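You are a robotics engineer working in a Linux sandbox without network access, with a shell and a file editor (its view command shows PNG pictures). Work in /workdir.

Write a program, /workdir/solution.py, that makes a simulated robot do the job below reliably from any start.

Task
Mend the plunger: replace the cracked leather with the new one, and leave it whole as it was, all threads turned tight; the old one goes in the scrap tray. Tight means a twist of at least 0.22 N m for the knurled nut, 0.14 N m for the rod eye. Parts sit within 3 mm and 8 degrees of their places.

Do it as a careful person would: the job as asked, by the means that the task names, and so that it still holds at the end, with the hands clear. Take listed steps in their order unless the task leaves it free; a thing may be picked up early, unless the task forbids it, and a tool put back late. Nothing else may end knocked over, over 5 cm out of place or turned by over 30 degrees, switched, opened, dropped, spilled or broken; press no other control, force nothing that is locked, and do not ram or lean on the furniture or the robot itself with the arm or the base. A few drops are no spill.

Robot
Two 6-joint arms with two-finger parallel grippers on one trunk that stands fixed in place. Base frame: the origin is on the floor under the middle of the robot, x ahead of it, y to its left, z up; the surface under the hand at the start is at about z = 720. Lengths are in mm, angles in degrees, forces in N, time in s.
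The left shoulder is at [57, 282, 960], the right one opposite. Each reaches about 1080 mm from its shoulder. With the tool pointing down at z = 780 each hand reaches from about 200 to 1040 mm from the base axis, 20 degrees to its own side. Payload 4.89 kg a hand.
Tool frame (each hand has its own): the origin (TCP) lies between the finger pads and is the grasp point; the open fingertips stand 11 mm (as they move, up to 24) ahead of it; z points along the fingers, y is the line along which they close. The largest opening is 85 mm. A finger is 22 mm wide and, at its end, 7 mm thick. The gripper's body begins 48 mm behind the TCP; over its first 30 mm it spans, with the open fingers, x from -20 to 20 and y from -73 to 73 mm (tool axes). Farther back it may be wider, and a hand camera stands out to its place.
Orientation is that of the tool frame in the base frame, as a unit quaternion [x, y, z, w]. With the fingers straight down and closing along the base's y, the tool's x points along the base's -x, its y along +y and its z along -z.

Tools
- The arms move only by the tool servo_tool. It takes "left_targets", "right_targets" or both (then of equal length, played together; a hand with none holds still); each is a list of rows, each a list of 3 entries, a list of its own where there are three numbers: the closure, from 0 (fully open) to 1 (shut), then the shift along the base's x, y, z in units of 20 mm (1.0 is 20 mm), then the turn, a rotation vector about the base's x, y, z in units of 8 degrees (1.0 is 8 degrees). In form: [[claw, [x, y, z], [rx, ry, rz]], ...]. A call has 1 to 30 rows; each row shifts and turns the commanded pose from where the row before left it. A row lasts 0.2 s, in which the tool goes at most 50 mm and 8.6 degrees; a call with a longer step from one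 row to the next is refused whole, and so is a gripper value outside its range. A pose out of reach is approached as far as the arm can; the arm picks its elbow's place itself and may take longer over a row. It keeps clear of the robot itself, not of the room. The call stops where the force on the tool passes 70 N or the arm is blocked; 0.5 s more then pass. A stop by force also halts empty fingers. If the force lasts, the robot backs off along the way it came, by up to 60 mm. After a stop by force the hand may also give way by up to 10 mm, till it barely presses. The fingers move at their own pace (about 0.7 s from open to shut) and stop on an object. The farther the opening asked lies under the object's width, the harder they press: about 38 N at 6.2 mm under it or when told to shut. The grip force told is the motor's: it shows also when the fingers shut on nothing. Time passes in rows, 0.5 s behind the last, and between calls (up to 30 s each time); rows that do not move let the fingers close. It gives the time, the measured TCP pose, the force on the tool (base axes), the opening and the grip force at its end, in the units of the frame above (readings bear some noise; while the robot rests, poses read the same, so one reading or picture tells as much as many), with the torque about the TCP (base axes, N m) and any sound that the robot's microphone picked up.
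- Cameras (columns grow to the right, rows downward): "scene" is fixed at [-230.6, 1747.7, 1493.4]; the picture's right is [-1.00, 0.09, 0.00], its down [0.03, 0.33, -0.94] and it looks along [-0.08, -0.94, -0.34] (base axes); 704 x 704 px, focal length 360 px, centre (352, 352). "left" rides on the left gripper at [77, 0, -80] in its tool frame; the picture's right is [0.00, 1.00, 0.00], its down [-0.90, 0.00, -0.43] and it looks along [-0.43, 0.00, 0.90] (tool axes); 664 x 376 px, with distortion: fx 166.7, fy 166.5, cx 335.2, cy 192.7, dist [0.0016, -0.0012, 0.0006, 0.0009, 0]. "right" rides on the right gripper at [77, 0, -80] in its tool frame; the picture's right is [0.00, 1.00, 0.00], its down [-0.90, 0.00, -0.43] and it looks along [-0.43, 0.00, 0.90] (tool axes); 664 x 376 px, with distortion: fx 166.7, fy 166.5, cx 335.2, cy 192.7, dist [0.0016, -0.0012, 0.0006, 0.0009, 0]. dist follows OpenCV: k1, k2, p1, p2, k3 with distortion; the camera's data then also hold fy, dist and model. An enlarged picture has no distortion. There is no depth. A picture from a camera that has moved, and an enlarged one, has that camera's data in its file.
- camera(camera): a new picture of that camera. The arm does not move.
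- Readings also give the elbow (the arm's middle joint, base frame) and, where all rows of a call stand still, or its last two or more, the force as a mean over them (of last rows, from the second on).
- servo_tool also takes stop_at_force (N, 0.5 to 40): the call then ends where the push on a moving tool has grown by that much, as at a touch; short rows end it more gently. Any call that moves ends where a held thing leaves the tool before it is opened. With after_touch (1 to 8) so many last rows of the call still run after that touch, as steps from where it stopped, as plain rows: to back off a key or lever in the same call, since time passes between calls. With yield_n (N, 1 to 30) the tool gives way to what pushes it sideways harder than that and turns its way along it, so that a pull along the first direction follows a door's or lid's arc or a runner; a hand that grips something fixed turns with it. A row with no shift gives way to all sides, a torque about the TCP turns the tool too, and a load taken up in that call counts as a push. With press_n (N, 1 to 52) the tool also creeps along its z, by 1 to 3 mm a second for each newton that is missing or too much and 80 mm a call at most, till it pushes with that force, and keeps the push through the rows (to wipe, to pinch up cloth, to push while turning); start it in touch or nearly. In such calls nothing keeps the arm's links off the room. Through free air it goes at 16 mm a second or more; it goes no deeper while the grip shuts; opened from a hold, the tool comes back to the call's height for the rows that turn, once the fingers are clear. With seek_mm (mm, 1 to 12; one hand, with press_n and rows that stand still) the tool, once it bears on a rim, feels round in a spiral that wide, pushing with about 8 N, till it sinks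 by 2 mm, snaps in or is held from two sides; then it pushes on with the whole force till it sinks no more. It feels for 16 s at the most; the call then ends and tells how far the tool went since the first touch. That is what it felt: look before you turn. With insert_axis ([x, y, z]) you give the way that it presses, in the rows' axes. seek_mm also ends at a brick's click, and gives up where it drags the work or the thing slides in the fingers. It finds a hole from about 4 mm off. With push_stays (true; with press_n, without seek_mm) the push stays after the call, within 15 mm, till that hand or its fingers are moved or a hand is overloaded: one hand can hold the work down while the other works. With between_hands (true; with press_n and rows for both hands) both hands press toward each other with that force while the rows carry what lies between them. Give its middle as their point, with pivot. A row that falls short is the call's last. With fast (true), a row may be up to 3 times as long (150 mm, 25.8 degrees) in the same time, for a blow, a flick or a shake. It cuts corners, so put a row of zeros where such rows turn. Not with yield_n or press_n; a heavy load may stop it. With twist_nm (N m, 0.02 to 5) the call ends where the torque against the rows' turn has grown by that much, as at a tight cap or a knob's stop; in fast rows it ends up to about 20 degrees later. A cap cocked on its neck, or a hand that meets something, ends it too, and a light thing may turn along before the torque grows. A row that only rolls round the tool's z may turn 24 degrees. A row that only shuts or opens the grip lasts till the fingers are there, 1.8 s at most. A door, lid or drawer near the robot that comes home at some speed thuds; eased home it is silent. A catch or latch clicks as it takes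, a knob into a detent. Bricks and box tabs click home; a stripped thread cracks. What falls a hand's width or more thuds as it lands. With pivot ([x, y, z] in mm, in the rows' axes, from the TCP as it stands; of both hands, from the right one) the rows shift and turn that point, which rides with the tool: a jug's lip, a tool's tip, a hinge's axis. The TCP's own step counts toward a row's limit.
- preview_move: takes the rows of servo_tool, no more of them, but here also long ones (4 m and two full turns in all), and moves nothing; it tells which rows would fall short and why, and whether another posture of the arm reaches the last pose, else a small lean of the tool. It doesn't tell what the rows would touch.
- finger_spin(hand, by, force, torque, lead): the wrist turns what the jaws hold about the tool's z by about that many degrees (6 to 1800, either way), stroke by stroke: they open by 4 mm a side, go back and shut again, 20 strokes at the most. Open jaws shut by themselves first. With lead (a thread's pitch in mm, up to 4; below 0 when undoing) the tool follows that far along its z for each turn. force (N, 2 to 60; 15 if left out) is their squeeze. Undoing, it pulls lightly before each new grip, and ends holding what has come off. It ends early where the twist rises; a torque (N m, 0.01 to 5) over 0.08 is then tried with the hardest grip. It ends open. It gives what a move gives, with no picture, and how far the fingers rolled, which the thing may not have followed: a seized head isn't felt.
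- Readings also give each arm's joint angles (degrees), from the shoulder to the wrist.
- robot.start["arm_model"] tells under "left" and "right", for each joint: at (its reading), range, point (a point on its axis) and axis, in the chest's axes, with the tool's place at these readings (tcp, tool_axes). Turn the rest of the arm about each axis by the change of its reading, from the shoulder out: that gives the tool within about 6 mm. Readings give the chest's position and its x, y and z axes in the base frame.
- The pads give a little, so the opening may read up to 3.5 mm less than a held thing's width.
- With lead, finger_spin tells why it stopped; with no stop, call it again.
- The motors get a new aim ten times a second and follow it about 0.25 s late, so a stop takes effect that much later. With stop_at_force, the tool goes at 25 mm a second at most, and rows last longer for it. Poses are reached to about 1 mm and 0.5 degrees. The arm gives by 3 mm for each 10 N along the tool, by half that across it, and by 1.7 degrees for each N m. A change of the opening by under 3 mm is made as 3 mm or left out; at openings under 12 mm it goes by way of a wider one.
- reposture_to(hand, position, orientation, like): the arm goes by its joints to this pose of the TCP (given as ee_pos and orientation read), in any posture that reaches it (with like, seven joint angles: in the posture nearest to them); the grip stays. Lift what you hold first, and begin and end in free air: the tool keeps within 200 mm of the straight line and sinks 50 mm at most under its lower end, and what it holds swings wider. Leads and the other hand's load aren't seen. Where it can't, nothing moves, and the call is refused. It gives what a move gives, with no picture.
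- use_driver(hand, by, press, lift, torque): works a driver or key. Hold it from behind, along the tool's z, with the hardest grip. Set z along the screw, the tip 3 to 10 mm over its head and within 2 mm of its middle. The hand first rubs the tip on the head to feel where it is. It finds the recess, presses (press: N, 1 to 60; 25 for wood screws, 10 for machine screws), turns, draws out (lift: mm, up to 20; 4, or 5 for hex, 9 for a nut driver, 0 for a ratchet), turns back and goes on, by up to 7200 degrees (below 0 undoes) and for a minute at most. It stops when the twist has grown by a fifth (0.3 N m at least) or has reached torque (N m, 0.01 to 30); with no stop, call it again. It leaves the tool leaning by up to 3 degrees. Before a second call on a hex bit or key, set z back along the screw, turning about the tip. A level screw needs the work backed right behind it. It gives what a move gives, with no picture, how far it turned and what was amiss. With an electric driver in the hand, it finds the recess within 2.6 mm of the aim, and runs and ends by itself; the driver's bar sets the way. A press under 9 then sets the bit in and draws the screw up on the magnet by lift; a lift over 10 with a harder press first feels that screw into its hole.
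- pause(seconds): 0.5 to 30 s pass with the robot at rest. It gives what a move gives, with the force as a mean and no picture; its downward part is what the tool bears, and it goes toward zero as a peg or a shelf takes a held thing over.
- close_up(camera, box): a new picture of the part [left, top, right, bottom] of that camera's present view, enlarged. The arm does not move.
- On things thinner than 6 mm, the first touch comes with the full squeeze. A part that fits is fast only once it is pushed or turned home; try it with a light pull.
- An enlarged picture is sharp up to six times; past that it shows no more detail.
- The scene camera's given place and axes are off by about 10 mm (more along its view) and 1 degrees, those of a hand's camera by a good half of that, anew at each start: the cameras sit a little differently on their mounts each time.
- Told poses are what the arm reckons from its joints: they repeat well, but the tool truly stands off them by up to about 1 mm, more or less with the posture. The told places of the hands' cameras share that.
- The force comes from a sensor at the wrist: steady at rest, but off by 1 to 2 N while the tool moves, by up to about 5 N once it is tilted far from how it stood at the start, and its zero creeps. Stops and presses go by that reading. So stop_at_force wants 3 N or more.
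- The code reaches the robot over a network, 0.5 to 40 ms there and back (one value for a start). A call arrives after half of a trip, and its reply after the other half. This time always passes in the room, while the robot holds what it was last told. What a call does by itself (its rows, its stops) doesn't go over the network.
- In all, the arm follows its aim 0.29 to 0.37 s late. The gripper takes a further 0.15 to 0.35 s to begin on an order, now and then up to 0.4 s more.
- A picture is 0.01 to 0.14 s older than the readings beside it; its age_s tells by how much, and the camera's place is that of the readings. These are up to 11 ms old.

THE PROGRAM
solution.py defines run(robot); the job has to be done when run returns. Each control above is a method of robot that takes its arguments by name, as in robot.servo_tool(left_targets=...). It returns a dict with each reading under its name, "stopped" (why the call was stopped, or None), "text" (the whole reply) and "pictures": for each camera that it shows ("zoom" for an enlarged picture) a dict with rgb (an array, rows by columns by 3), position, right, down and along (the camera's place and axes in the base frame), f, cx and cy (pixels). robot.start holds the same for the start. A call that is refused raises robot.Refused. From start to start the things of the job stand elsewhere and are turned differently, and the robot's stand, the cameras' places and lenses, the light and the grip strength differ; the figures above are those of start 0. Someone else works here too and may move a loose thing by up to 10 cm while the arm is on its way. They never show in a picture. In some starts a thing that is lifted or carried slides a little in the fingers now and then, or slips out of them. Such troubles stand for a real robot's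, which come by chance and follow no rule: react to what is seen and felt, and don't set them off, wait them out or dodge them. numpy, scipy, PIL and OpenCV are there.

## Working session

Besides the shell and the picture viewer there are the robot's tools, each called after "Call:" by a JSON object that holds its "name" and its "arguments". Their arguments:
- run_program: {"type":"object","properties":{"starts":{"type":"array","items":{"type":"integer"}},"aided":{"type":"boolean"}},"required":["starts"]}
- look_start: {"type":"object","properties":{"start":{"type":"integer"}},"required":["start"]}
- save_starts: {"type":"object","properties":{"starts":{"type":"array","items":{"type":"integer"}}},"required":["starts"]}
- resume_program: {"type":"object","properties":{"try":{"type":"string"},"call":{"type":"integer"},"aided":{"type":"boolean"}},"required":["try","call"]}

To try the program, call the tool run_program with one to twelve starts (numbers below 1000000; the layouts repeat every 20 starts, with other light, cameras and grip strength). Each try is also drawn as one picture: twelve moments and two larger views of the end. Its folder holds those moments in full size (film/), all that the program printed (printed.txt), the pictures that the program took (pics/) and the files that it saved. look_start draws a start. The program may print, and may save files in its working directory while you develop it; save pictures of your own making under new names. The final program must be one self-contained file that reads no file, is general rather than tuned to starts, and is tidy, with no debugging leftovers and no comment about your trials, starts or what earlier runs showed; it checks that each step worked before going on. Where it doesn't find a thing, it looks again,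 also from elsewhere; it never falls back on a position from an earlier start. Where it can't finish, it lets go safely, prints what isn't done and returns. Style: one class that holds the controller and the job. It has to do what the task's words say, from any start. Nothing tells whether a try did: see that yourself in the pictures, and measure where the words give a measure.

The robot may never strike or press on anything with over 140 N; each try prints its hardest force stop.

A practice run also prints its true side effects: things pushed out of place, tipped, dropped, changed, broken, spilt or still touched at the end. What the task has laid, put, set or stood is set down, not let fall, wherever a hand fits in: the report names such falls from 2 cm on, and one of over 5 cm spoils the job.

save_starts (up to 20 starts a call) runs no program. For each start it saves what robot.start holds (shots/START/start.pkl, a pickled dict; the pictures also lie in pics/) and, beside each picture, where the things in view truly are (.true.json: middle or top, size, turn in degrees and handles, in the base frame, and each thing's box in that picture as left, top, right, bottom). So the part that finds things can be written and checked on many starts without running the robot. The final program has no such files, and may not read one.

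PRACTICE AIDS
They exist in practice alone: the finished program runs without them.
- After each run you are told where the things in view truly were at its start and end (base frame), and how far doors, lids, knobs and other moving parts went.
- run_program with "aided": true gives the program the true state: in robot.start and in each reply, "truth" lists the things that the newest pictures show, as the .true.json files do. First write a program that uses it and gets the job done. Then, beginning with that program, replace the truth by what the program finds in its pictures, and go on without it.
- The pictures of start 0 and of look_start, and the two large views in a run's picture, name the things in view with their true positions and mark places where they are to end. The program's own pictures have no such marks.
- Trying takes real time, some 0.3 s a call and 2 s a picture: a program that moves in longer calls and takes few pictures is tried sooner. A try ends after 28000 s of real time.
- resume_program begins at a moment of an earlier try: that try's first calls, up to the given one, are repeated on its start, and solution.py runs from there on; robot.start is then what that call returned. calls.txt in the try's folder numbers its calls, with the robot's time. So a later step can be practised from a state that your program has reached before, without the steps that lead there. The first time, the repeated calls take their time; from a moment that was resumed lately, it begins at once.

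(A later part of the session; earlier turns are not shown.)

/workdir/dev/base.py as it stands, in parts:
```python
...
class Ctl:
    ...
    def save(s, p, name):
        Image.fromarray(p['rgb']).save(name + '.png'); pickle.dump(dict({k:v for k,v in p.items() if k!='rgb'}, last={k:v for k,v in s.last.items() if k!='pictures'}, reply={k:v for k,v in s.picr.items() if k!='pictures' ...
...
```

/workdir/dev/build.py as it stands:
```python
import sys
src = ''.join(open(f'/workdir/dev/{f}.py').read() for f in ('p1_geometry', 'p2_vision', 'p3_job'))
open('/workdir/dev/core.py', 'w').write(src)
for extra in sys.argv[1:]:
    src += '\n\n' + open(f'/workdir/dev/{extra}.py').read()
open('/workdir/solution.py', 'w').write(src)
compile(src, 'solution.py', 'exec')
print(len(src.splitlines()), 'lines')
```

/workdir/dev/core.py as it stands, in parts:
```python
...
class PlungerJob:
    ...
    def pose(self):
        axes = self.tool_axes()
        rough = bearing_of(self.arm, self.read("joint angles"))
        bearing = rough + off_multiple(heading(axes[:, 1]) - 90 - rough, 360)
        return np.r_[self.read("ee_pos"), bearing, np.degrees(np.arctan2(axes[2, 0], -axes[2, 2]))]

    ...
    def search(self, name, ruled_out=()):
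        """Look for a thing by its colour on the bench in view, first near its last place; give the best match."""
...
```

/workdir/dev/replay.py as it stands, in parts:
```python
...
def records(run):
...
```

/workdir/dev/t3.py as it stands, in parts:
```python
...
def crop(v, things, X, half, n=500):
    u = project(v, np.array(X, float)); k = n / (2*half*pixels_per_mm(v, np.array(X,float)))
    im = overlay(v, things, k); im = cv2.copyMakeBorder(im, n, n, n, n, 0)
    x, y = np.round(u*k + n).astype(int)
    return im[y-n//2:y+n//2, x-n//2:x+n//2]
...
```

Call:
{"name": "run_program", "arguments": {"starts": [9000,9101,9202,9303,9404,9505,9606,9707,9808,9914,9010,9117], "aided": true}}

```text
start 9000: the program ran to its end; ended at 961 s after 528 calls; force stops 0; side effects: none; picture: runs/030_start9000/film.png
truly, at the start (base frame, mm): new leather middle [678.0, -242.0, 740.0], turned -108.0 degrees; follower ring middle [650.0, -20.0, 794.0], turned -90.0 degrees; valve disc middle [650.0, -20.0, 829.0], turned -90.0 degrees; valve weight middle [650.0, -20.0, 844.0], turned -90.0 degrees; rod eye middle [650.0, -20.0, 887.0], turned -90.0 degrees; cracked leather middle [650.0, -20.0, 785.0], turned -90.0 degrees; scrap tin top [738.0, 315.0, 724.0], turned -81.0 degrees; leather board middle [678.0, -242.0, 725.0], turned -108.0 degrees; pump leaflet middle [905.0, -330.0, 853.0], turned -93.0 degrees
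truly, at the end (base frame, mm): new leather middle [651.0, -20.0, 785.0], turned -107.0 degrees; follower ring middle [650.0, -20.0, 794.0], turned 74.0 degrees; valve disc middle [650.0, -20.0, 829.0], turned -119.0 degrees; valve weight middle [651.0, -19.0, 844.0], turned -155.0 degrees; knurled nut middle [650.0, -20.0, 816.0], turned 67.0 degrees; rod eye middle [650.0, -20.0, 887.0], turned 88.0 degrees; cracked leather middle [737.0, 316.0, 734.0], turned -90.0 degrees; scrap tin top [738.0, 315.0, 724.0], turned -81.0 degrees
truly, parts that move: cream market box left lid wing turns from 90 (shut) to 0 (open) degrees: 0 at the start, 0 to 0 on the way, 0 at the end; cream market box lid turns from 90 (shut) to 0 (open) degrees: 0 at the start, 0 to 0 on the way, 0 at the end; cream market box lid flap turns from 90 (shut) to 0 (open) degrees: 0 at the start, 0 to 0 on the way, 0 at the end
Trying again: the valve weight slipped out of the fingers.
Trying again: the valve disc slipped out of the fingers.
Trying again: the follower ring slipped out of the fingers.
The knurled nut has taken a twist of 0.53 N m.
The rod eye has taken a twist of 0.69 N m.
The plunger is mended, and the old leather lies in the scrap tray.

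start 9101: the program ran to its end; ended at 987 s after 543 calls; force stops 0; side effects: none; picture: runs/030_start9101/film.png
truly, at the start (base frame, mm): new leather middle [756.0, -300.0, 740.0], turned -105.0 degrees; follower ring middle [700.0, -70.0, 794.0], turned -90.0 degrees; valve disc middle [700.0, -70.0, 829.0], turned -90.0 degrees; valve weight middle [700.0, -70.0, 844.0], turned -90.0 degrees; knurled nut middle [700.0, -70.0, 816.0], turned -90.0 degrees; rod eye middle [700.0, -70.0, 887.0], turned -90.0 degrees; cracked leather middle [700.0, -70.0, 785.0], turned -90.0 degrees; scrap tin top [795.0, 274.0, 724.0], turned -111.0 degrees
truly, at the end (base frame, mm): new leather middle [700.0, -70.0, 785.0], turned -106.0 degrees; follower ring middle [701.0, -70.0, 794.0], turned -165.0 degrees; valve disc middle [700.0, -69.0, 829.0], turned -89.0 degrees; valve weight middle [700.0, -70.0, 844.0], turned -119.0 degrees; knurled nut middle [700.0, -70.0, 816.0], turned 64.0 degrees; rod eye middle [700.0, -70.0, 887.0], turned -91.0 degrees; cracked leather middle [792.0, 271.0, 734.0], turned -60.0 degrees; scrap tin top [795.0, 274.0, 724.0], turned -111.0 degrees
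truly, parts that move: cream market box left lid wing turns from 90 (shut) to 0 (open) degrees: 0 at the start, 0 to 0 on the way, 0 at the end; cream market box lid turns from 90 (shut) to 0 (open) degrees: 0 at the start, 0 to 0 on the way, 0 at the end; cream market box lid flap turns from 90 (shut) to 0 (open) degrees: 0 at the start, 0 to 0 on the way, 0 at the end
Trying again: the rod eye slipped out of the fingers.
Trying again: the valve weight slipped out of the fingers.
Trying again: the follower ring slipped out of the fingers.
The knurled nut has taken a twist of 0.57 N m.
Trying again: the valve disc slipped out of the fingers.
The rod eye has taken a twist of 0.80 N m.
The plunger is mended, and the old leather lies in the scrap tray.

start 9202: the program ran to its end; ended at 1017 s after 587 calls; force stops 0; side effects: none; picture: runs/030_start9202/film.png
truly, at the start (base frame, mm): new leather middle [691.0, -343.0, 740.0], turned -72.0 degrees; follower ring middle [650.0, -120.0, 794.0], turned -90.0 degrees; valve disc middle [650.0, -120.0, 829.0], turned -90.0 degrees; valve weight middle [650.0, -120.0, 844.0], turned -90.0 degrees; rod eye middle [650.0, -120.0, 887.0], turned -90.0 degrees; cracked leather middle [650.0, -120.0, 785.0], turned -90.0 degrees; scrap tin top [676.0, 200.0, 724.0], turned -107.0 degrees; leather board middle [691.0, -343.0, 725.0], turned -72.0 degrees
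truly, at the end (base frame, mm): new leather middle [650.0, -119.0, 785.0], turned -74.0 degrees; follower ring middle [649.0, -120.0, 794.0], turned 166.0 degrees; valve disc middle [650.0, -120.0, 829.0], turned -91.0 degrees; valve weight middle [651.0, -120.0, 844.0], turned 139.0 degrees; rod eye middle [650.0, -120.0, 887.0], turned 90.0 degrees; cracked leather middle [675.0, 201.0, 734.0], turned -136.0 degrees; scrap tin top [676.0, 200.0, 724.0], turned -107.0 degrees
truly, parts that move: cream market box left lid wing turns from 90 (shut) to 0 (open) degrees: 0 at the start, 0 to 0 on the way, 0 at the end; cream market box lid turns from 90 (shut) to 0 (open) degrees: 0 at the start, 0 to 0 on the way, 0 at the end; cream market box lid flap turns from 90 (shut) to 0 (open) degrees: 0 at the start, 0 to 0 on the way, 0 at the end
Trying again: the rod eye slipped out of the fingers.
Trying again: the valve weight slipped out of the fingers.
Trying again: the follower ring slipped out of the fingers.
Trying again: the cracked leather slipped out of the fingers.
The knurled nut has taken a twist of 0.48 N m.
Trying again: the valve weight slipped out of the fingers.
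The rod eye has taken a twist of 0.36 N m.
The plunger is mended, and the old leather lies in the scrap tray.

start 9303: the program ran to its end; ended at 1181 s after 645 calls; force stops 0; side effects: none; picture: runs/030_start9303/film.png
truly, at the start (base frame, mm): new leather middle [712.0, 278.0, 740.0], turned 85.0 degrees; follower ring middle [750.0, 70.0, 794.0], turned 90.0 degrees; valve disc middle [750.0, 70.0, 829.0], turned 90.0 degrees; valve weight middle [750.0, 70.0, 844.0], turned 90.0 degrees; rod eye middle [750.0, 70.0, 887.0], turned 90.0 degrees; cracked leather middle [750.0, 70.0, 785.0], turned 90.0 degrees; scrap tin top [658.0, -307.0, 724.0], turned 70.0 degrees; pump leaflet middle [503.0, 374.0, 853.0], turned 89.0 degrees; leather board middle [712.0, 278.0, 725.0], turned 85.0 degrees
truly, at the end (base frame, mm): new leather middle [750.0, 70.0, 785.0], turned 102.0 degrees; follower ring middle [750.0, 70.0, 794.0], turned 92.0 degrees; valve disc middle [750.0, 69.0, 829.0], turned 48.0 degrees; valve weight middle [751.0, 69.0, 844.0], turned 90.0 degrees; knurled nut middle [750.0, 69.0, 816.0], turned -147.0 degrees; rod eye middle [750.0, 69.0, 887.0], turned -92.0 degrees; cracked leather middle [660.0, -307.0, 734.0], turned 87.0 degrees; scrap tin top [658.0, -307.0, 724.0], turned 70.0 degrees; pump leaflet middle [503.0, 374.0, 853.0], turned 89.0 degrees
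Trying again: the valve disc slipped out of the fingers.
Trying again: the follower ring slipped out of the fingers.
Trying again: the cracked leather slipped out of the fingers.
Trying again: the new leather slipped out of the fingers.
The knurled nut has taken a twist of 0.58 N m.
The rod eye has taken a twist of 0.87 N m.
The rod eye has taken a twist of 0.54 N m.
The plunger is mended, and the old leather lies in the scrap tray.

start 9404: the program ran to its end; ended at 1065 s after 576 calls; force stops 0; side effects: none; picture: runs/030_start9404/film.png
truly, at the start (base frame, mm): new leather middle [733.0, -229.0, 740.0], turned -96.0 degrees; follower ring middle [700.0, -20.0, 794.0], turned -90.0 degrees; valve disc middle [700.0, -20.0, 829.0], turned -90.0 degrees; valve weight middle [700.0, -20.0, 844.0], turned -90.0 degrees; knurled nut middle [700.0, -20.0, 816.0], turned -90.0 degrees; rod eye middle [700.0, -20.0, 887.0], turned -90.0 degrees; cracked leather middle [700.0, -20.0, 785.0], turned -90.0 degrees; scrap tin top [791.0, 328.0, 724.0], turned -86.0 degrees; leather board middle [733.0, -229.0, 725.0], turned -96.0 degrees
truly, at the end (base frame, mm): new leather middle [700.0, -20.0, 785.0], turned -75.0 degrees; follower ring middle [700.0, -20.0, 794.0], turned -94.0 degrees; valve disc middle [700.0, -20.0, 829.0], turned -90.0 degrees; valve weight middle [700.0, -21.0, 844.0], turned 180.0 degrees; knurled nut middle [700.0, -20.0, 816.0], turned 75.0 degrees; rod eye middle [700.0, -20.0, 887.0], turned 87.0 degrees; cracked leather middle [791.0, 326.0, 734.0], turned -135.0 degrees; scrap tin top [791.0, 328.0, 724.0], turned -86.0 degrees
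truly, parts that move: cream market box left back ear turns from 90 (shut) to 0 (open) degrees: 0 at the start, 0 to 0 on the way, 0 at the end; cream market box left lid wing turns from 90 (shut) to 0 (open) degrees: 0 at the start, 0 to 0 on the way, 0 at the end; cream market box back wall turns from 90 (shut) to 0 (open) degrees: -0 at the start, -0 to -0 on the way, -0 at the end; cream market box lid turns from 90 (shut) to 0 (open) degrees: 0 at the start, 0 to 0 on the way, 0 at the end; cream market box lid flap turns from 90 (shut) to 0 (open) degrees: 0 at the start, 0 to 0 on the way, 0 at the end
Trying again: the rod eye slipped out of the fingers.
Trying again: the cracked leather slipped out of the fingers.
Trying again: the new leather slipped out of the fingers.
The knurled nut has taken a twist of 0.54 N m.
Trying again: the valve weight slipped out of the fingers.
The rod eye has taken a twist of 0.60 N m.
The plunger is mended, and the old leather lies in the scrap tray.

start 9505: the program ran to its end; ended at 501 s after 234 calls; force stops 0; side effects: none; picture: runs/030_start9505/film.png
truly, at the start (base frame, mm): new leather middle [755.0, -313.0, 740.0], turned -74.0 degrees; follower ring middle [700.0, -120.0, 794.0], turned -90.0 degrees; valve disc middle [700.0, -120.0, 829.0], turned -90.0 degrees; valve weight middle [700.0, -120.0, 844.0], turned -90.0 degrees; knurled nut middle [700.0, -120.0, 816.0], turned -90.0 degrees; rod eye middle [700.0, -120.0, 887.0], turned -90.0 degrees; cracked leather middle [700.0, -120.0, 785.0], turned -90.0 degrees; scrap tin top [771.0, 197.0, 724.0], turned -81.0 degrees; leather board middle [755.0, -313.0, 725.0], turned -74.0 degrees; plunger stand middle [700.0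, -120.0, 797.0], turned -90.0 degrees
truly, at the end (base frame, mm): new leather middle [755.0, -313.0, 740.0], turned -74.0 degrees; follower ring middle [661.0, 40.0, 735.0], turned -90.0 degrees; valve disc middle [560.0, -19.0, 726.0], turned -89.0 degrees; valve weight middle [560.0, -220.0, 729.0], turned -89.0 degrees; knurled nut middle [460.0, -159.0, 727.0], turned 67.0 degrees; rod eye middle [559.0, -120.0, 745.0], turned 165.0 degrees; cracked leather middle [630.0, -104.0, 745.0], turned -85.0 degrees; scrap tin top [771.0, 197.0, 724.0], turned -81.0 degrees
Trying again: the cracked leather slipped out of the fingers.
Giving up: no hand can get at the cracked leather. Not done: cracked leather to the scrap tray; new leather to the rod; follower ring to the rod; knurled nut to the rod; valve disc to the rod; valve weight to the rod; rod eye to the rod; cracked leather to the scrap tray

start 9606: the program ran to its end; ended at 1169 s after 649 calls; force stops 0; side effects: none; picture: runs/030_start9606/film.png
truly, at the start (base frame, mm): new leather middle [707.0, -197.0, 740.0], turned -103.0 degrees; follower ring middle [650.0, 30.0, 794.0], turned -90.0 degrees; valve disc middle [650.0, 30.0, 829.0], turned -90.0 degrees; valve weight middle [650.0, 30.0, 844.0], turned -90.0 degrees; knurled nut middle [650.0, 30.0, 816.0], turned -90.0 degrees; rod eye middle [650.0, 30.0, 887.0], turned -90.0 degrees; cracked leather middle [650.0, 30.0, 785.0], turned -90.0 degrees; scrap tin top [677.0, 347.0, 724.0], turned -87.0 degrees; scrap tray middle [677.0, 347.0, 732.0], turned -87.0 degrees
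truly, at the end (base frame, mm): new leather middle [649.0, 30.0, 785.0], turned -122.0 degrees; follower ring middle [650.0, 30.0, 794.0], turned 138.0 degrees; valve disc middle [510.0, 129.0, 726.0], turned -90.0 degrees; valve weight middle [510.0, -70.0, 729.0], turned -89.0 degrees; knurled nut middle [410.0, 50.0, 727.0], turned 14.0 degrees; rod eye middle [510.0, 29.0, 745.0], turned -180.0 degrees; cracked leather middle [676.0, 346.0, 734.0], turned -75.0 degrees; scrap tin top [677.0, 347.0, 724.0], turned -87.0 degrees
truly, parts that move: cream market box lid flap turns from 90 (shut) to 0 (open) degrees: 0 at the start, 0 to 0 on the way, 0 at the end
Trying again: the knurled nut slipped out of the fingers.
Trying again: the new leather slipped out of the fingers.
Trying again: the fingers met something beside the new leather.
Trying again: the follower ring slipped out of the fingers.
Trying again: the knurled nut slipped out of the fingers.
Trying again: the knurled nut does not catch on its thread.
Trying again: the knurled nut does not catch on its thread.
Trying again: the knurled nut does not catch on its thread.
Trying again: the knurled nut does not catch on its thread.
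Trying again: the knurled nut does not catch on its thread.
Trying again: the knurled nut does not catch on its thread.
Trying again: the knurled nut does not catch on its thread.
Giving up: it has been tried too often. Not done: knurled nut to the rod; valve disc to the rod; valve weight to the rod; rod eye to the rod; cracked leather to the scrap tray

start 9707: the program ran to its end; ended at 1033 s after 554 calls; force stops 2, the hardest at 101 N; side effects: none; picture: runs/030_start9707/film.png
truly, at the start (base frame, mm): new leather middle [745.0, -365.0, 740.0], turned -66.0 degrees; follower ring middle [700.0, -170.0, 794.0], turned -90.0 degrees; valve disc middle [700.0, -170.0, 829.0], turned -90.0 degrees; valve weight middle [700.0, -170.0, 844.0], turned -90.0 degrees; knurled nut middle [700.0, -170.0, 816.0], turned -90.0 degrees; rod eye middle [700.0, -170.0, 887.0], turned -90.0 degrees; cracked leather middle [700.0, -170.0, 785.0], turned -90.0 degrees; scrap tin top [752.0, 163.0, 724.0], turned -118.0 degrees
truly, at the end (base frame, mm): new leather middle [700.0, -169.0, 785.0], turned 105.0 degrees; follower ring middle [699.0, -169.0, 794.0], turned -78.0 degrees; valve disc middle [700.0, -169.0, 829.0], turned -90.0 degrees; valve weight middle [699.0, -170.0, 844.0], turned -90.0 degrees; knurled nut middle [700.0, -170.0, 816.0], turned 60.0 degrees; rod eye middle [700.0, -170.0, 887.0], turned -91.0 degrees; cracked leather middle [751.0, 163.0, 734.0], turned 157.0 degrees; scrap tin top [752.0, 163.0, 724.0], turned -118.0 degrees
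Trying again: the cracked leather slipped out of the fingers.
Trying again: the new leather slipped out of the fingers.
The knurled nut has taken a twist of 0.50 N m.
The rod eye has taken a twist of 0.37 N m.
The plunger is mended, and the old leather lies in the scrap tray.

start 9808: the program ran to its end; ended at 1308 s after 724 calls; force stops 0; side effects: none; picture: runs/030_start9808/film.png
truly, at the start (base frame, mm): new leather middle [727.0, -262.0, 740.0], turned -65.0 degrees; follower ring middle [700.0, -70.0, 794.0], turned -90.0 degrees; valve disc middle [700.0, -70.0, 829.0], turned -90.0 degrees; valve weight middle [700.0, -70.0, 844.0], turned -90.0 degrees; knurled nut middle [700.0, -70.0, 816.0], turned -90.0 degrees; rod eye middle [700.0, -70.0, 887.0], turned -90.0 degrees; cracked leather middle [700.0, -70.0, 785.0], turned -90.0 degrees; scrap tin top [730.0, 280.0, 724.0], turned -101.0 degrees; leather board middle [727.0, -262.0, 725.0], turned -65.0 degrees; pump leaflet middle [959.0, -382.0, 853.0], turned -94.0 degrees; blackcurrant jam jar middle [861.0, -748.0, 969.0], turned -174.0 degrees
truly, at the end (base frame, mm): 
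Trying again: the rod eye slipped out of the fingers.
Trying again: the valve weight slipped out of the fingers.
Trying again: the valve disc slipped out of the fingers.
Trying again: the fingers missed the valve disc.
Trying again: the fingers missed the valve disc.
Trying again: the knurled nut slipped out of the fingers.
Trying again: the knurled nut does not catch on its thread.
Trying again: the knurled nut does not catch on its thread.
Trying again: the knurled nut does not catch on its thread.
Trying again: the knurled nut does not catch on its thread.
Trying again: the knurled nut does not catch on its thread.
Trying again: the knurled nut does not catch on its thread.
Trying again: the knurled nut does not catch on its thread.
Trying again: the knurled nut does not catch on its thread.
Trying again: the knurled nut does not catch on its thread.
Trying again: the knurled nut does not catch on its thread.
Giving up: it has been tried too often. Not done: knurled nut to the rod; valve disc to the rod; valve weight to the rod; rod eye to the rod; cracked leather to the scrap tray

start 9914: the program ran to its end; ended at 996 s after 575 calls; force stops 0; side effects: none; picture: runs/030_start9914/film.png
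truly, at the start (base frame, mm): new leather middle [665.0, 286.0, 740.0], turned 81.0 degrees; follower ring middle [750.0, 70.0, 794.0], turned 90.0 degrees; valve disc middle [750.0, 70.0, 829.0], turned 90.0 degrees; valve weight middle [750.0, 70.0, 844.0], turned 90.0 degrees; rod eye middle [750.0, 70.0, 887.0], turned 90.0 degrees; cracked leather middle [750.0, 70.0, 785.0], turned 90.0 degrees; scrap tin top [670.0, -252.0, 724.0], turned 68.0 degrees; pump leaflet middle [490.0, 390.0, 853.0], turned 90.0 degrees
truly, at the end (base frame, mm): new leather middle [750.0, 69.0, 785.0], turned 79.0 degrees; follower ring middle [750.0, 69.0, 794.0], turned 40.0 degrees; valve disc middle [749.0, 69.0, 829.0], turned -102.0 degrees; valve weight middle [750.0, 70.0, 844.0], turned -144.0 degrees; knurled nut middle [750.0, 70.0, 816.0], turned -116.0 degrees; rod eye middle [750.0, 70.0, 887.0], turned 89.0 degrees; cracked leather middle [670.0, -251.0, 734.0], turned 76.0 degrees; scrap tin top [670.0, -252.0, 724.0], turned 68.0 degrees; pump leaflet middle [490.0, 390.0, 853.0], turned 90.0 degrees
Trying again: the knurled nut slipped out of the fingers.
Trying again: the knurled nut slipped out of the fingers.
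The knurled nut has taken a twist of 0.44 N m.
Trying again: the fingers missed the valve disc.
Trying again: the valve disc slipped out of the fingers.
Trying again: the valve weight slipped out of the fingers.
The rod eye has taken a twist of 0.57 N m.
The plunger is mended, and the old leather lies in the scrap tray.

start 9010: the program ran to its end; ended at 942 s after 513 calls; force stops 0; side effects: none; picture: runs/030_start9010/film.png
truly, at the start (base frame, mm): new leather middle [705.0, -249.0, 740.0], turned -74.0 degrees; follower ring middle [650.0, -70.0, 794.0], turned -90.0 degrees; valve disc middle [650.0, -70.0, 829.0], turned -90.0 degrees; valve weight middle [650.0, -70.0, 844.0], turned -90.0 degrees; knurled nut middle [650.0, -70.0, 816.0], turned -90.0 degrees; rod eye middle [650.0, -70.0, 887.0], turned -90.0 degrees; cracked leather middle [650.0, -70.0, 785.0], turned -90.0 degrees; scrap tin top [747.0, 249.0, 724.0], turned -119.0 degrees; leather board middle [705.0, -249.0, 725.0], turned -74.0 degrees; plunger stand middle [650.0, -70.0, 797.0], turned -90.0 degrees
truly, at the end (base frame, mm): new leather middle [651.0, -70.0, 785.0], turned -105.0 degrees; follower ring middle [650.0, -70.0, 794.0], turned -96.0 degrees; valve disc middle [650.0, -69.0, 829.0], turned 2.0 degrees; valve weight middle [651.0, -70.0, 844.0], turned 49.0 degrees; knurled nut middle [650.0, -70.0, 816.0], turned 70.0 degrees; rod eye middle [650.0, -70.0, 887.0], turned 87.0 degrees; cracked leather middle [746.0, 250.0, 734.0], turned -88.0 degrees; scrap tin top [747.0, 249.0, 724.0], turned -119.0 degrees
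Trying again: the rod eye slipped out of the fingers.
Trying again: the valve weight slipped out of the fingers.
Trying again: the valve disc slipped out of the fingers.
Trying again: the new leather slipped out of the fingers.
The knurled nut has taken a twist of 0.58 N m.
The rod eye has taken a twist of 0.68 N m.
The plunger is mended, and the old leather lies in the scrap tray.

start 9117: the program ran to its end; ended at 1158 s after 677 calls; force stops 0; side effects: none; picture: runs/030_start9117/film.png
truly, at the start (base frame, mm): new leather middle [675.0, -266.0, 740.0], turned -66.0 degrees; follower ring middle [650.0, -20.0, 794.0], turned -90.0 degrees; valve disc middle [650.0, -20.0, 829.0], turned -90.0 degrees; valve weight middle [650.0, -20.0, 844.0], turned -90.0 degrees; knurled nut middle [650.0, -20.0, 816.0], turned -90.0 degrees; rod eye middle [650.0, -20.0, 887.0], turned -90.0 degrees; cracked leather middle [650.0, -20.0, 785.0], turned -90.0 degrees; scrap tin top [731.0, 309.0, 724.0], turned -102.0 degrees; leather board middle [675.0, -266.0, 725.0], turned -66.0 degrees; scrap tray middle [731.0, 309.0, 732.0], turned -102.0 degrees; plunger stand middle [650.0, -20.0, 797.0], turned -90.0 degrees
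truly, at the end (base frame, mm): new leather middle [650.0, -21.0, 785.0], turned -65.0 degrees; follower ring middle [650.0, -20.0, 794.0], turned -70.0 degrees; valve disc middle [530.0, 100.0, 726.0], turned -89.0 degrees; valve weight middle [531.0, -140.0, 729.0], turned -89.0 degrees; knurled nut middle [430.0, 40.0, 727.0], turned -45.0 degrees; rod eye middle [510.0, -21.0, 745.0], turned -120.0 degrees; cracked leather middle [730.0, 309.0, 734.0], turned -73.0 degrees; scrap tin top [731.0, 309.0, 724.0], turned -102.0 degrees
Trying again: the rod eye slipped out of the fingers.
Trying again: the knurled nut slipped out of the fingers.
Trying again: the knurled nut is not where it was seen.
Trying again: the new leather slipped out of the fingers.
Trying again: the follower ring is not where it was seen.
Trying again: the knurled nut does not catch on its thread.
Trying again: the knurled nut slipped out of the fingers.
Trying again: the knurled nut does not catch on its thread.
Trying again: the knurled nut does not catch on its thread.
Trying again: the knurled nut does not catch on its thread.
Trying again: the knurled nut does not catch on its thread.
Trying again: the knurled nut does not catch on its thread.
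Trying again: the knurled nut does not catch on its thread.
Trying again: the knurled nut does not catch on its thread.
Trying again: the knurled nut does not catch on its thread.
Giving up: it has been tried too often. Not done: knurled nut to the rod; valve disc to the rod; valve weight to the rod; rod eye to the rod; cracked leather to the scrap tray
```

```bash
cd /workdir; python3 dev/build.py; for d in runs/030_*; do echo == $d; grep "TROUBLE" $d/log.txt | cut -c1-150 | uniq -f 3 | sed 's/TROUBLE//; s/ out of the fingers//'; done; echo; for d in runs/029_* runs/030_* runs/02[0-4]_*; do grep -H "start_thread>roll" $d/log.txt | grep "slant [0-9.]*/1[0-9][0-9]" | head -1 | cut -c1-230; done
```

```text
1394 lines
== runs/030_start9000
 164.2  the valve weight slipped [('valve weight', [649.0, 99.0, 729.0], 180)]
 201.7  the valve disc slipped [('valve disc', [724.0, -50.0, 742.0], 90)]
 443.9  the follower ring slipped [('follower ring', [606.0, 90.0, 743.0], 90)]
== runs/030_start9010
 128.7  the rod eye slipped [('rod eye', [560.0, -92.0, 731.0], 102)]
 204.9  the valve weight slipped [('valve weight', [680.0, 40.0, 729.0], 180)]
 242.2  the valve disc slipped [('valve disc', [672.0, -143.0, 742.0], 59)]
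 506.0  the new leather slipped [('new leather', [638.0, 12.0, 744.0], 36)]
== runs/030_start9101
 130.9  the rod eye slipped [('rod eye', [709.0, 8.0, 768.0], 11)]
 217.4  the valve weight slipped [('valve weight', [620.0, -40.0, 736.0], 90)]
 541.1  the follower ring slipped [('follower ring', [712.0, 39.0, 743.0], 90)]
 771.0  the valve disc slipped [('valve disc', [636.0, -58.0, 742.0], 57)]
== runs/030_start9117
 132.1  the rod eye slipped [('rod eye', [557.0, -39.0, 736.0], 83)]
 351.6  the knurled nut slipped [('knurled nut', [627.0, 52.0, 768.0], 0)]
 388.9  the knurled nut is not where it was seen [('knurled nut', [627.0, 52.0, 768.0], 0)]
 491.2  the new leather slipped [('new leather', [675.0, -266.0, 740.0], 0)]
 590.0  the follower ring is not where it was seen [('follower ring', [650.0, -20.0, 794.0], 0)]
 673.0  the knurled nut does not catch on its thread [('knurled nut', [650.0, -20.0, 820.0], 180)]
 702.3  the knurled nut slipped [('knurled nut', [439.0, 36.0, 727.0], 180)]
 752.2  the knurled nut does not catch on its thread [('knurled nut', [649.0, -20.0, 820.0], 180)]
 863.4  the knurled nut does not catch on its thread [('knurled nut', [649.0, -20.0, 821.0], 180)]
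 917.5  the knurled nut does not catch on its thread [('knurled nut', [649.0, -20.0, 820.0], 180)]
 971.5  the knurled nut does not catch on its thread [('knurled nut', [649.0, -20.0, 819.0], 180)]
1026.7  the knurled nut does not catch on its thread [('knurled nut', [649.0, -20.0, 820.0], 180)]
1080.5  the knurled nut does not catch on its thread [('knurled nut', [649.0, -20.0, 820.0], 179)]
1134.6  the knurled nut does not catch on its thread [('knurled nut', [649.0, -20.0, 820.0], 180)]
== runs/030_start9202
 174.3  the rod eye slipped [('rod eye', [658.0, -42.0, 768.0], 9)]
 255.2  the valve weight slipped [('valve weight', [695.0, -238.0, 729.0], 180)]
 437.2  the follower ring slipped [('follower ring', [688.0, -203.0, 747.0], 46)]
 504.9  the cracked leather slipped [('cracked leather', [580.0, -78.0, 745.0], 38)]
 851.6  the valve weight slipped [('valve weight', [688.0, -239.0, 729.0], 180)]
== runs/030_start9303
 195.3  the valve disc slipped [('valve disc', [723.0, 145.0, 741.0], 53)]
 381.8  the follower ring slipped [('follower ring', [654.0, 40.0, 743.0], 90)]
 452.1  the cracked leather slipped [('cracked leather', [679.0, 68.0, 745.0], 37)]
 532.4  the new leather slipped [('new leather', [752.0, -16.0, 743.0], 32)]
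== runs/030_start9404
 123.3  the rod eye slipped [('rod eye', [692.0, -95.0, 768.0], 12)]
 477.1  the cracked leather slipped [('cracked leather', [688.0, 58.0, 746.0], 43)]
 567.8  the new leather slipped [('new leather', [732.0, -105.0, 743.0], 32)]
 873.2  the valve weight slipped [('valve weight', [619.0, -45.0, 736.0], 90)]
== runs/030_start9505
 370.0  the cracked leather slipped [('cracked leather', [630.0, -104.0, 745.0], 38)]
== runs/030_start9606
 300.6  the knurled nut slipped [('knurled nut', [549.0, 0.0, 727.0], 180)]
 413.8  the new leather slipped [('new leather', [587.0, 3.0, 751.0], 25)]
 445.7  the fingers met something beside the new leather [('new leather', [587.0, 3.0, 751.0], 25)]
 559.8  the follower ring slipped [('follower ring', [622.0, -75.0, 743.0], 90)]
 681.5  the knurled nut slipped [('knurled nut', [727.0, 58.0, 737.0], 90)]
 794.5  the knurled nut does not catch on its thread [('knurled nut', [650.0, 30.0, 821.0], 180)]
 853.7  the knurled nut does not catch on its thread [('knurled nut', [651.0, 29.0, 820.0], 180)]
 911.5  the knurled nut does not catch on its thread [('knurled nut', [649.0, 29.0, 820.0], 180)]
 969.0  the knurled nut does not catch on its thread [('knurled nut', [650.0, 29.0, 820.0], 180)]
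1086.7  the knurled nut does not catch on its thread [('knurled nut', [650.0, 30.0, 820.0], 180)]
1143.5  the knurled nut does not catch on its thread [('knurled nut', [650.0, 29.0, 820.0], 180)]
== runs/030_start9707
 380.9  the cracked leather slipped [('cracked leather', [768.0, -154.0, 746.0], 42)]
 541.9  the new leather slipped [('new leather', [778.0, -150.0, 742.0], 30)]
== runs/030_start9808
 135.4  the rod eye slipped [('rod eye', [634.0, -88.0, 768.0], 16)]
 211.5  the valve weight slipped [('valve weight', [713.0, -2.0, 777.0], 1)]
 245.6  the valve disc slipped [('valve disc', [700.0, -70.0, 829.0], 0)]
 279.4  the fingers missed the valve disc [('valve disc', [700.0, -70.0, 829.0], 0)]
 472.4  the knurled nut slipped [('knurled nut', [700.0, -70.0, 816.0], 0)]
 758.8  the knurled nut does not catch on its thread [('knurled nut', [700.0, -70.0, 816.0], 0)]
== runs/030_start9914
 310.8  the knurled nut slipped [('knurled nut', [747.0, -1.0, 769.0], 0)]
 492.0  the knurled nut slipped [('knurled nut', [754.0, 181.0, 727.0], 0)]
 684.9  the fingers missed the valve disc [('valve disc', [583.0, -34.0, 726.0], 0)]
 717.5  the valve disc slipped [('valve disc', [733.0, -14.0, 742.0], 89)]
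 828.7  the valve weight slipped [('valve weight', [750.0, 186.0, 729.0], 180)]

runs/030_start9117/log.txt: 662.9     start_thread>roll r 12 [0.0, 0.0, -0.5, 0.0, 0.0, -90.0] -> [650.3, -19.8, 833.6, -45.3, -0.5] F [1.7, 0.6, 4.0] M [-0.15, -0.02, 0.04] op 33.2 34.8 H err [-0.9, 0.5, -0.1] slant 0.5/180 yaw 3
runs/030_start9606/log.txt: 784.0     start_thread>roll l 12 [0.0, 0.0, -0.5, 0.0, 0.0, -90.0] -> [649.7, 29.0, 833.0, -90.0, -0.6] F [-0.2, -0.6, 4.5] M [0.09, 0.08, 0.04] op 34.4 38.1 H err [-0.3, 0.0, -0.4] slant 0.4/180 yaw 88grep: runs/021_start159/log.txt: No such file or directory
grep: runs/022_start159/log.txt: No such file or directory
grep: runs/023_start157/log.txt: No such file or directory
```

```bash
cd /workdir; grep -n -B8 -A6 "force on the tool\|passed 70\|stopped.*N)" runs/030_start9707/log.txt | head -5; grep -n "stopped" runs/030_start9707/log.txt | grep -v "sink\|screw_down>roll" | cut -c1-330
```

```text
58- 119.0     unscrew>roll r 15 [0.0, 0.0, 1.4, 0.0, 0.0, 336.0] -> [699.9, -169.8, 918.3, 178.2, -0.1] F [-0.6, -0.2, -1.2] M [-0.02, -0.07, 0.0] op 12.2 35.6 H err [-0.0, 0.1, -0.5] slant 0.1/0 yaw 178.0 
59- 120.5     unscrew>comes_free r 4 [0.0, 0.0, 4.0, 0.0, 0.0, 0.0] -> [699.9, -169.8, 922.4, 178.2, -0.1] F [-0.4, 0.0, -1.5] M [-0.02, -0.05, -0.02] op 12.2 36.1 H err [-0.0, 0.1, -0.4] slant 0.1/0 yaw 178.0 
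60- 121.6     lift>rise r 2 [0.0, 0.0, 8.9, 0.0, 0.0, 0.0] -> [699.8, -169.9, 932.0, 178.2, -0.1] F [-0.5, 0.1, -1.6] M [-0.01, -0.06, 0.01] op 12.2 36.1 H err [-0.1, 0.0, 0.2] slant 0.1/0 yaw 178.0 
61- 123.1     travel>glide r 1 [0.0, 0.0, 21.3, 0.2, -0.0, -0.0] -> [699.8, -170.0, 953.2, 178.2, 0.3] F [-0.6, 0.0, -1.4] M [-0.01, -0.07, 0.0] op 12.2 35.8 H err [0.1, -0.9, -0.6] slant 0.6/1 yaw 178.0 
62- 125.0     travel>glide r 6 [-140.2, 0.2, 0.1, -0.3, 0.5, -13.2] -> [558.8, -169.9, 952.9, 164.9, -0.6] F [-0.4, 0.1, -1.7] M [-0.01, -0.03, -0.01] op 12.2 35.5 H err [-0.3, 0.1, 0.1] slant 0.4/1 yaw 165.0 
227: 420.9     travel>glide r 15 [-237.8, -624.5, -12.8, 5.8, -7.2, 80.0] -> [458.1, -721.0, 1033.7, 73.5, 2.6] F [-1.5, 0.3, -0.5] M [-0.04, -0.17, 0.02] op 85.1 0.1 stopped in row 15 (right hand): the force on the tool passed its limit at 86 N (the readin
229: 429.2     travel>glide r 15 [-316.7, -588.7, -21.7, -0.9, -8.8, -0.2] -> [379.2, -704.8, 1022.8, 2.8, -4.6] F [2.3, 4.3, 1.6] M [-0.3, 0.09, 0.14] op 75.2 0.1 stopped in row 15 (right hand): the force on the tool passed its limit at 101 N (the readi
```

```bash
cd /workdir; cat > dev/t35.py <<'E'
from replay import *
import sys
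name = sys.argv[1]; out = {0: [], 180: [], 90: []}
for run in sorted(glob.glob('runs/030_start*') + glob.glob('runs/029_start*')):
    if run.endswith('9808'): continue
    try: recs = records(run)
    except StopIteration: continue
    got = set()
    for r in recs:
        m = re.search(r'err (\[.*?\]) slant ([\d.]+)/(\d+) OK', r.rest)
        if r.name != name or not m or np.abs(ast.literal_eval(m[1])).max() > 4 or r.n > 2: continue
        k = int(round(int(m[3]) / 90) * 90)
        if abs(int(m[3]) - k) > 8 or (k, r.pose[2] < 880) in got: continue
        got.add((k, r.pose[2] < 880)); out[k].append((r.pose[2], r.file))
M = Image.new('RGB', (330 * 6, 330 * 3))
for row, k in enumerate((0, 180, 90)):
    print(k, len(out[k]))
    for c, (z, f) in enumerate(sorted(out[k])[:6]):
        im = Image.open(f[:-5] + '.png').convert('RGB'); M.paste(im.crop((332 - 150, 188 - 150, 332 + 150, 188 + 150)).resize((330, 330), Image.LANCZOS), (330 * c, 330 * row))
M.save(sys.argv[2])
E
python3 dev/t35.py "knurled nut" /tmp/m1.png; python3 dev/t35.py "valve weight" /tmp/m2.png; python3 dev/t35.py "follower ring" /tmp/m3.png;  python3 dev/t35.py "valve disc" /tmp/m4.png
```

```text
0 22
180 3
90 1
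0 33
180 8
90 2
0 27
180 3
90 5
0 31
180 2
90 3
```

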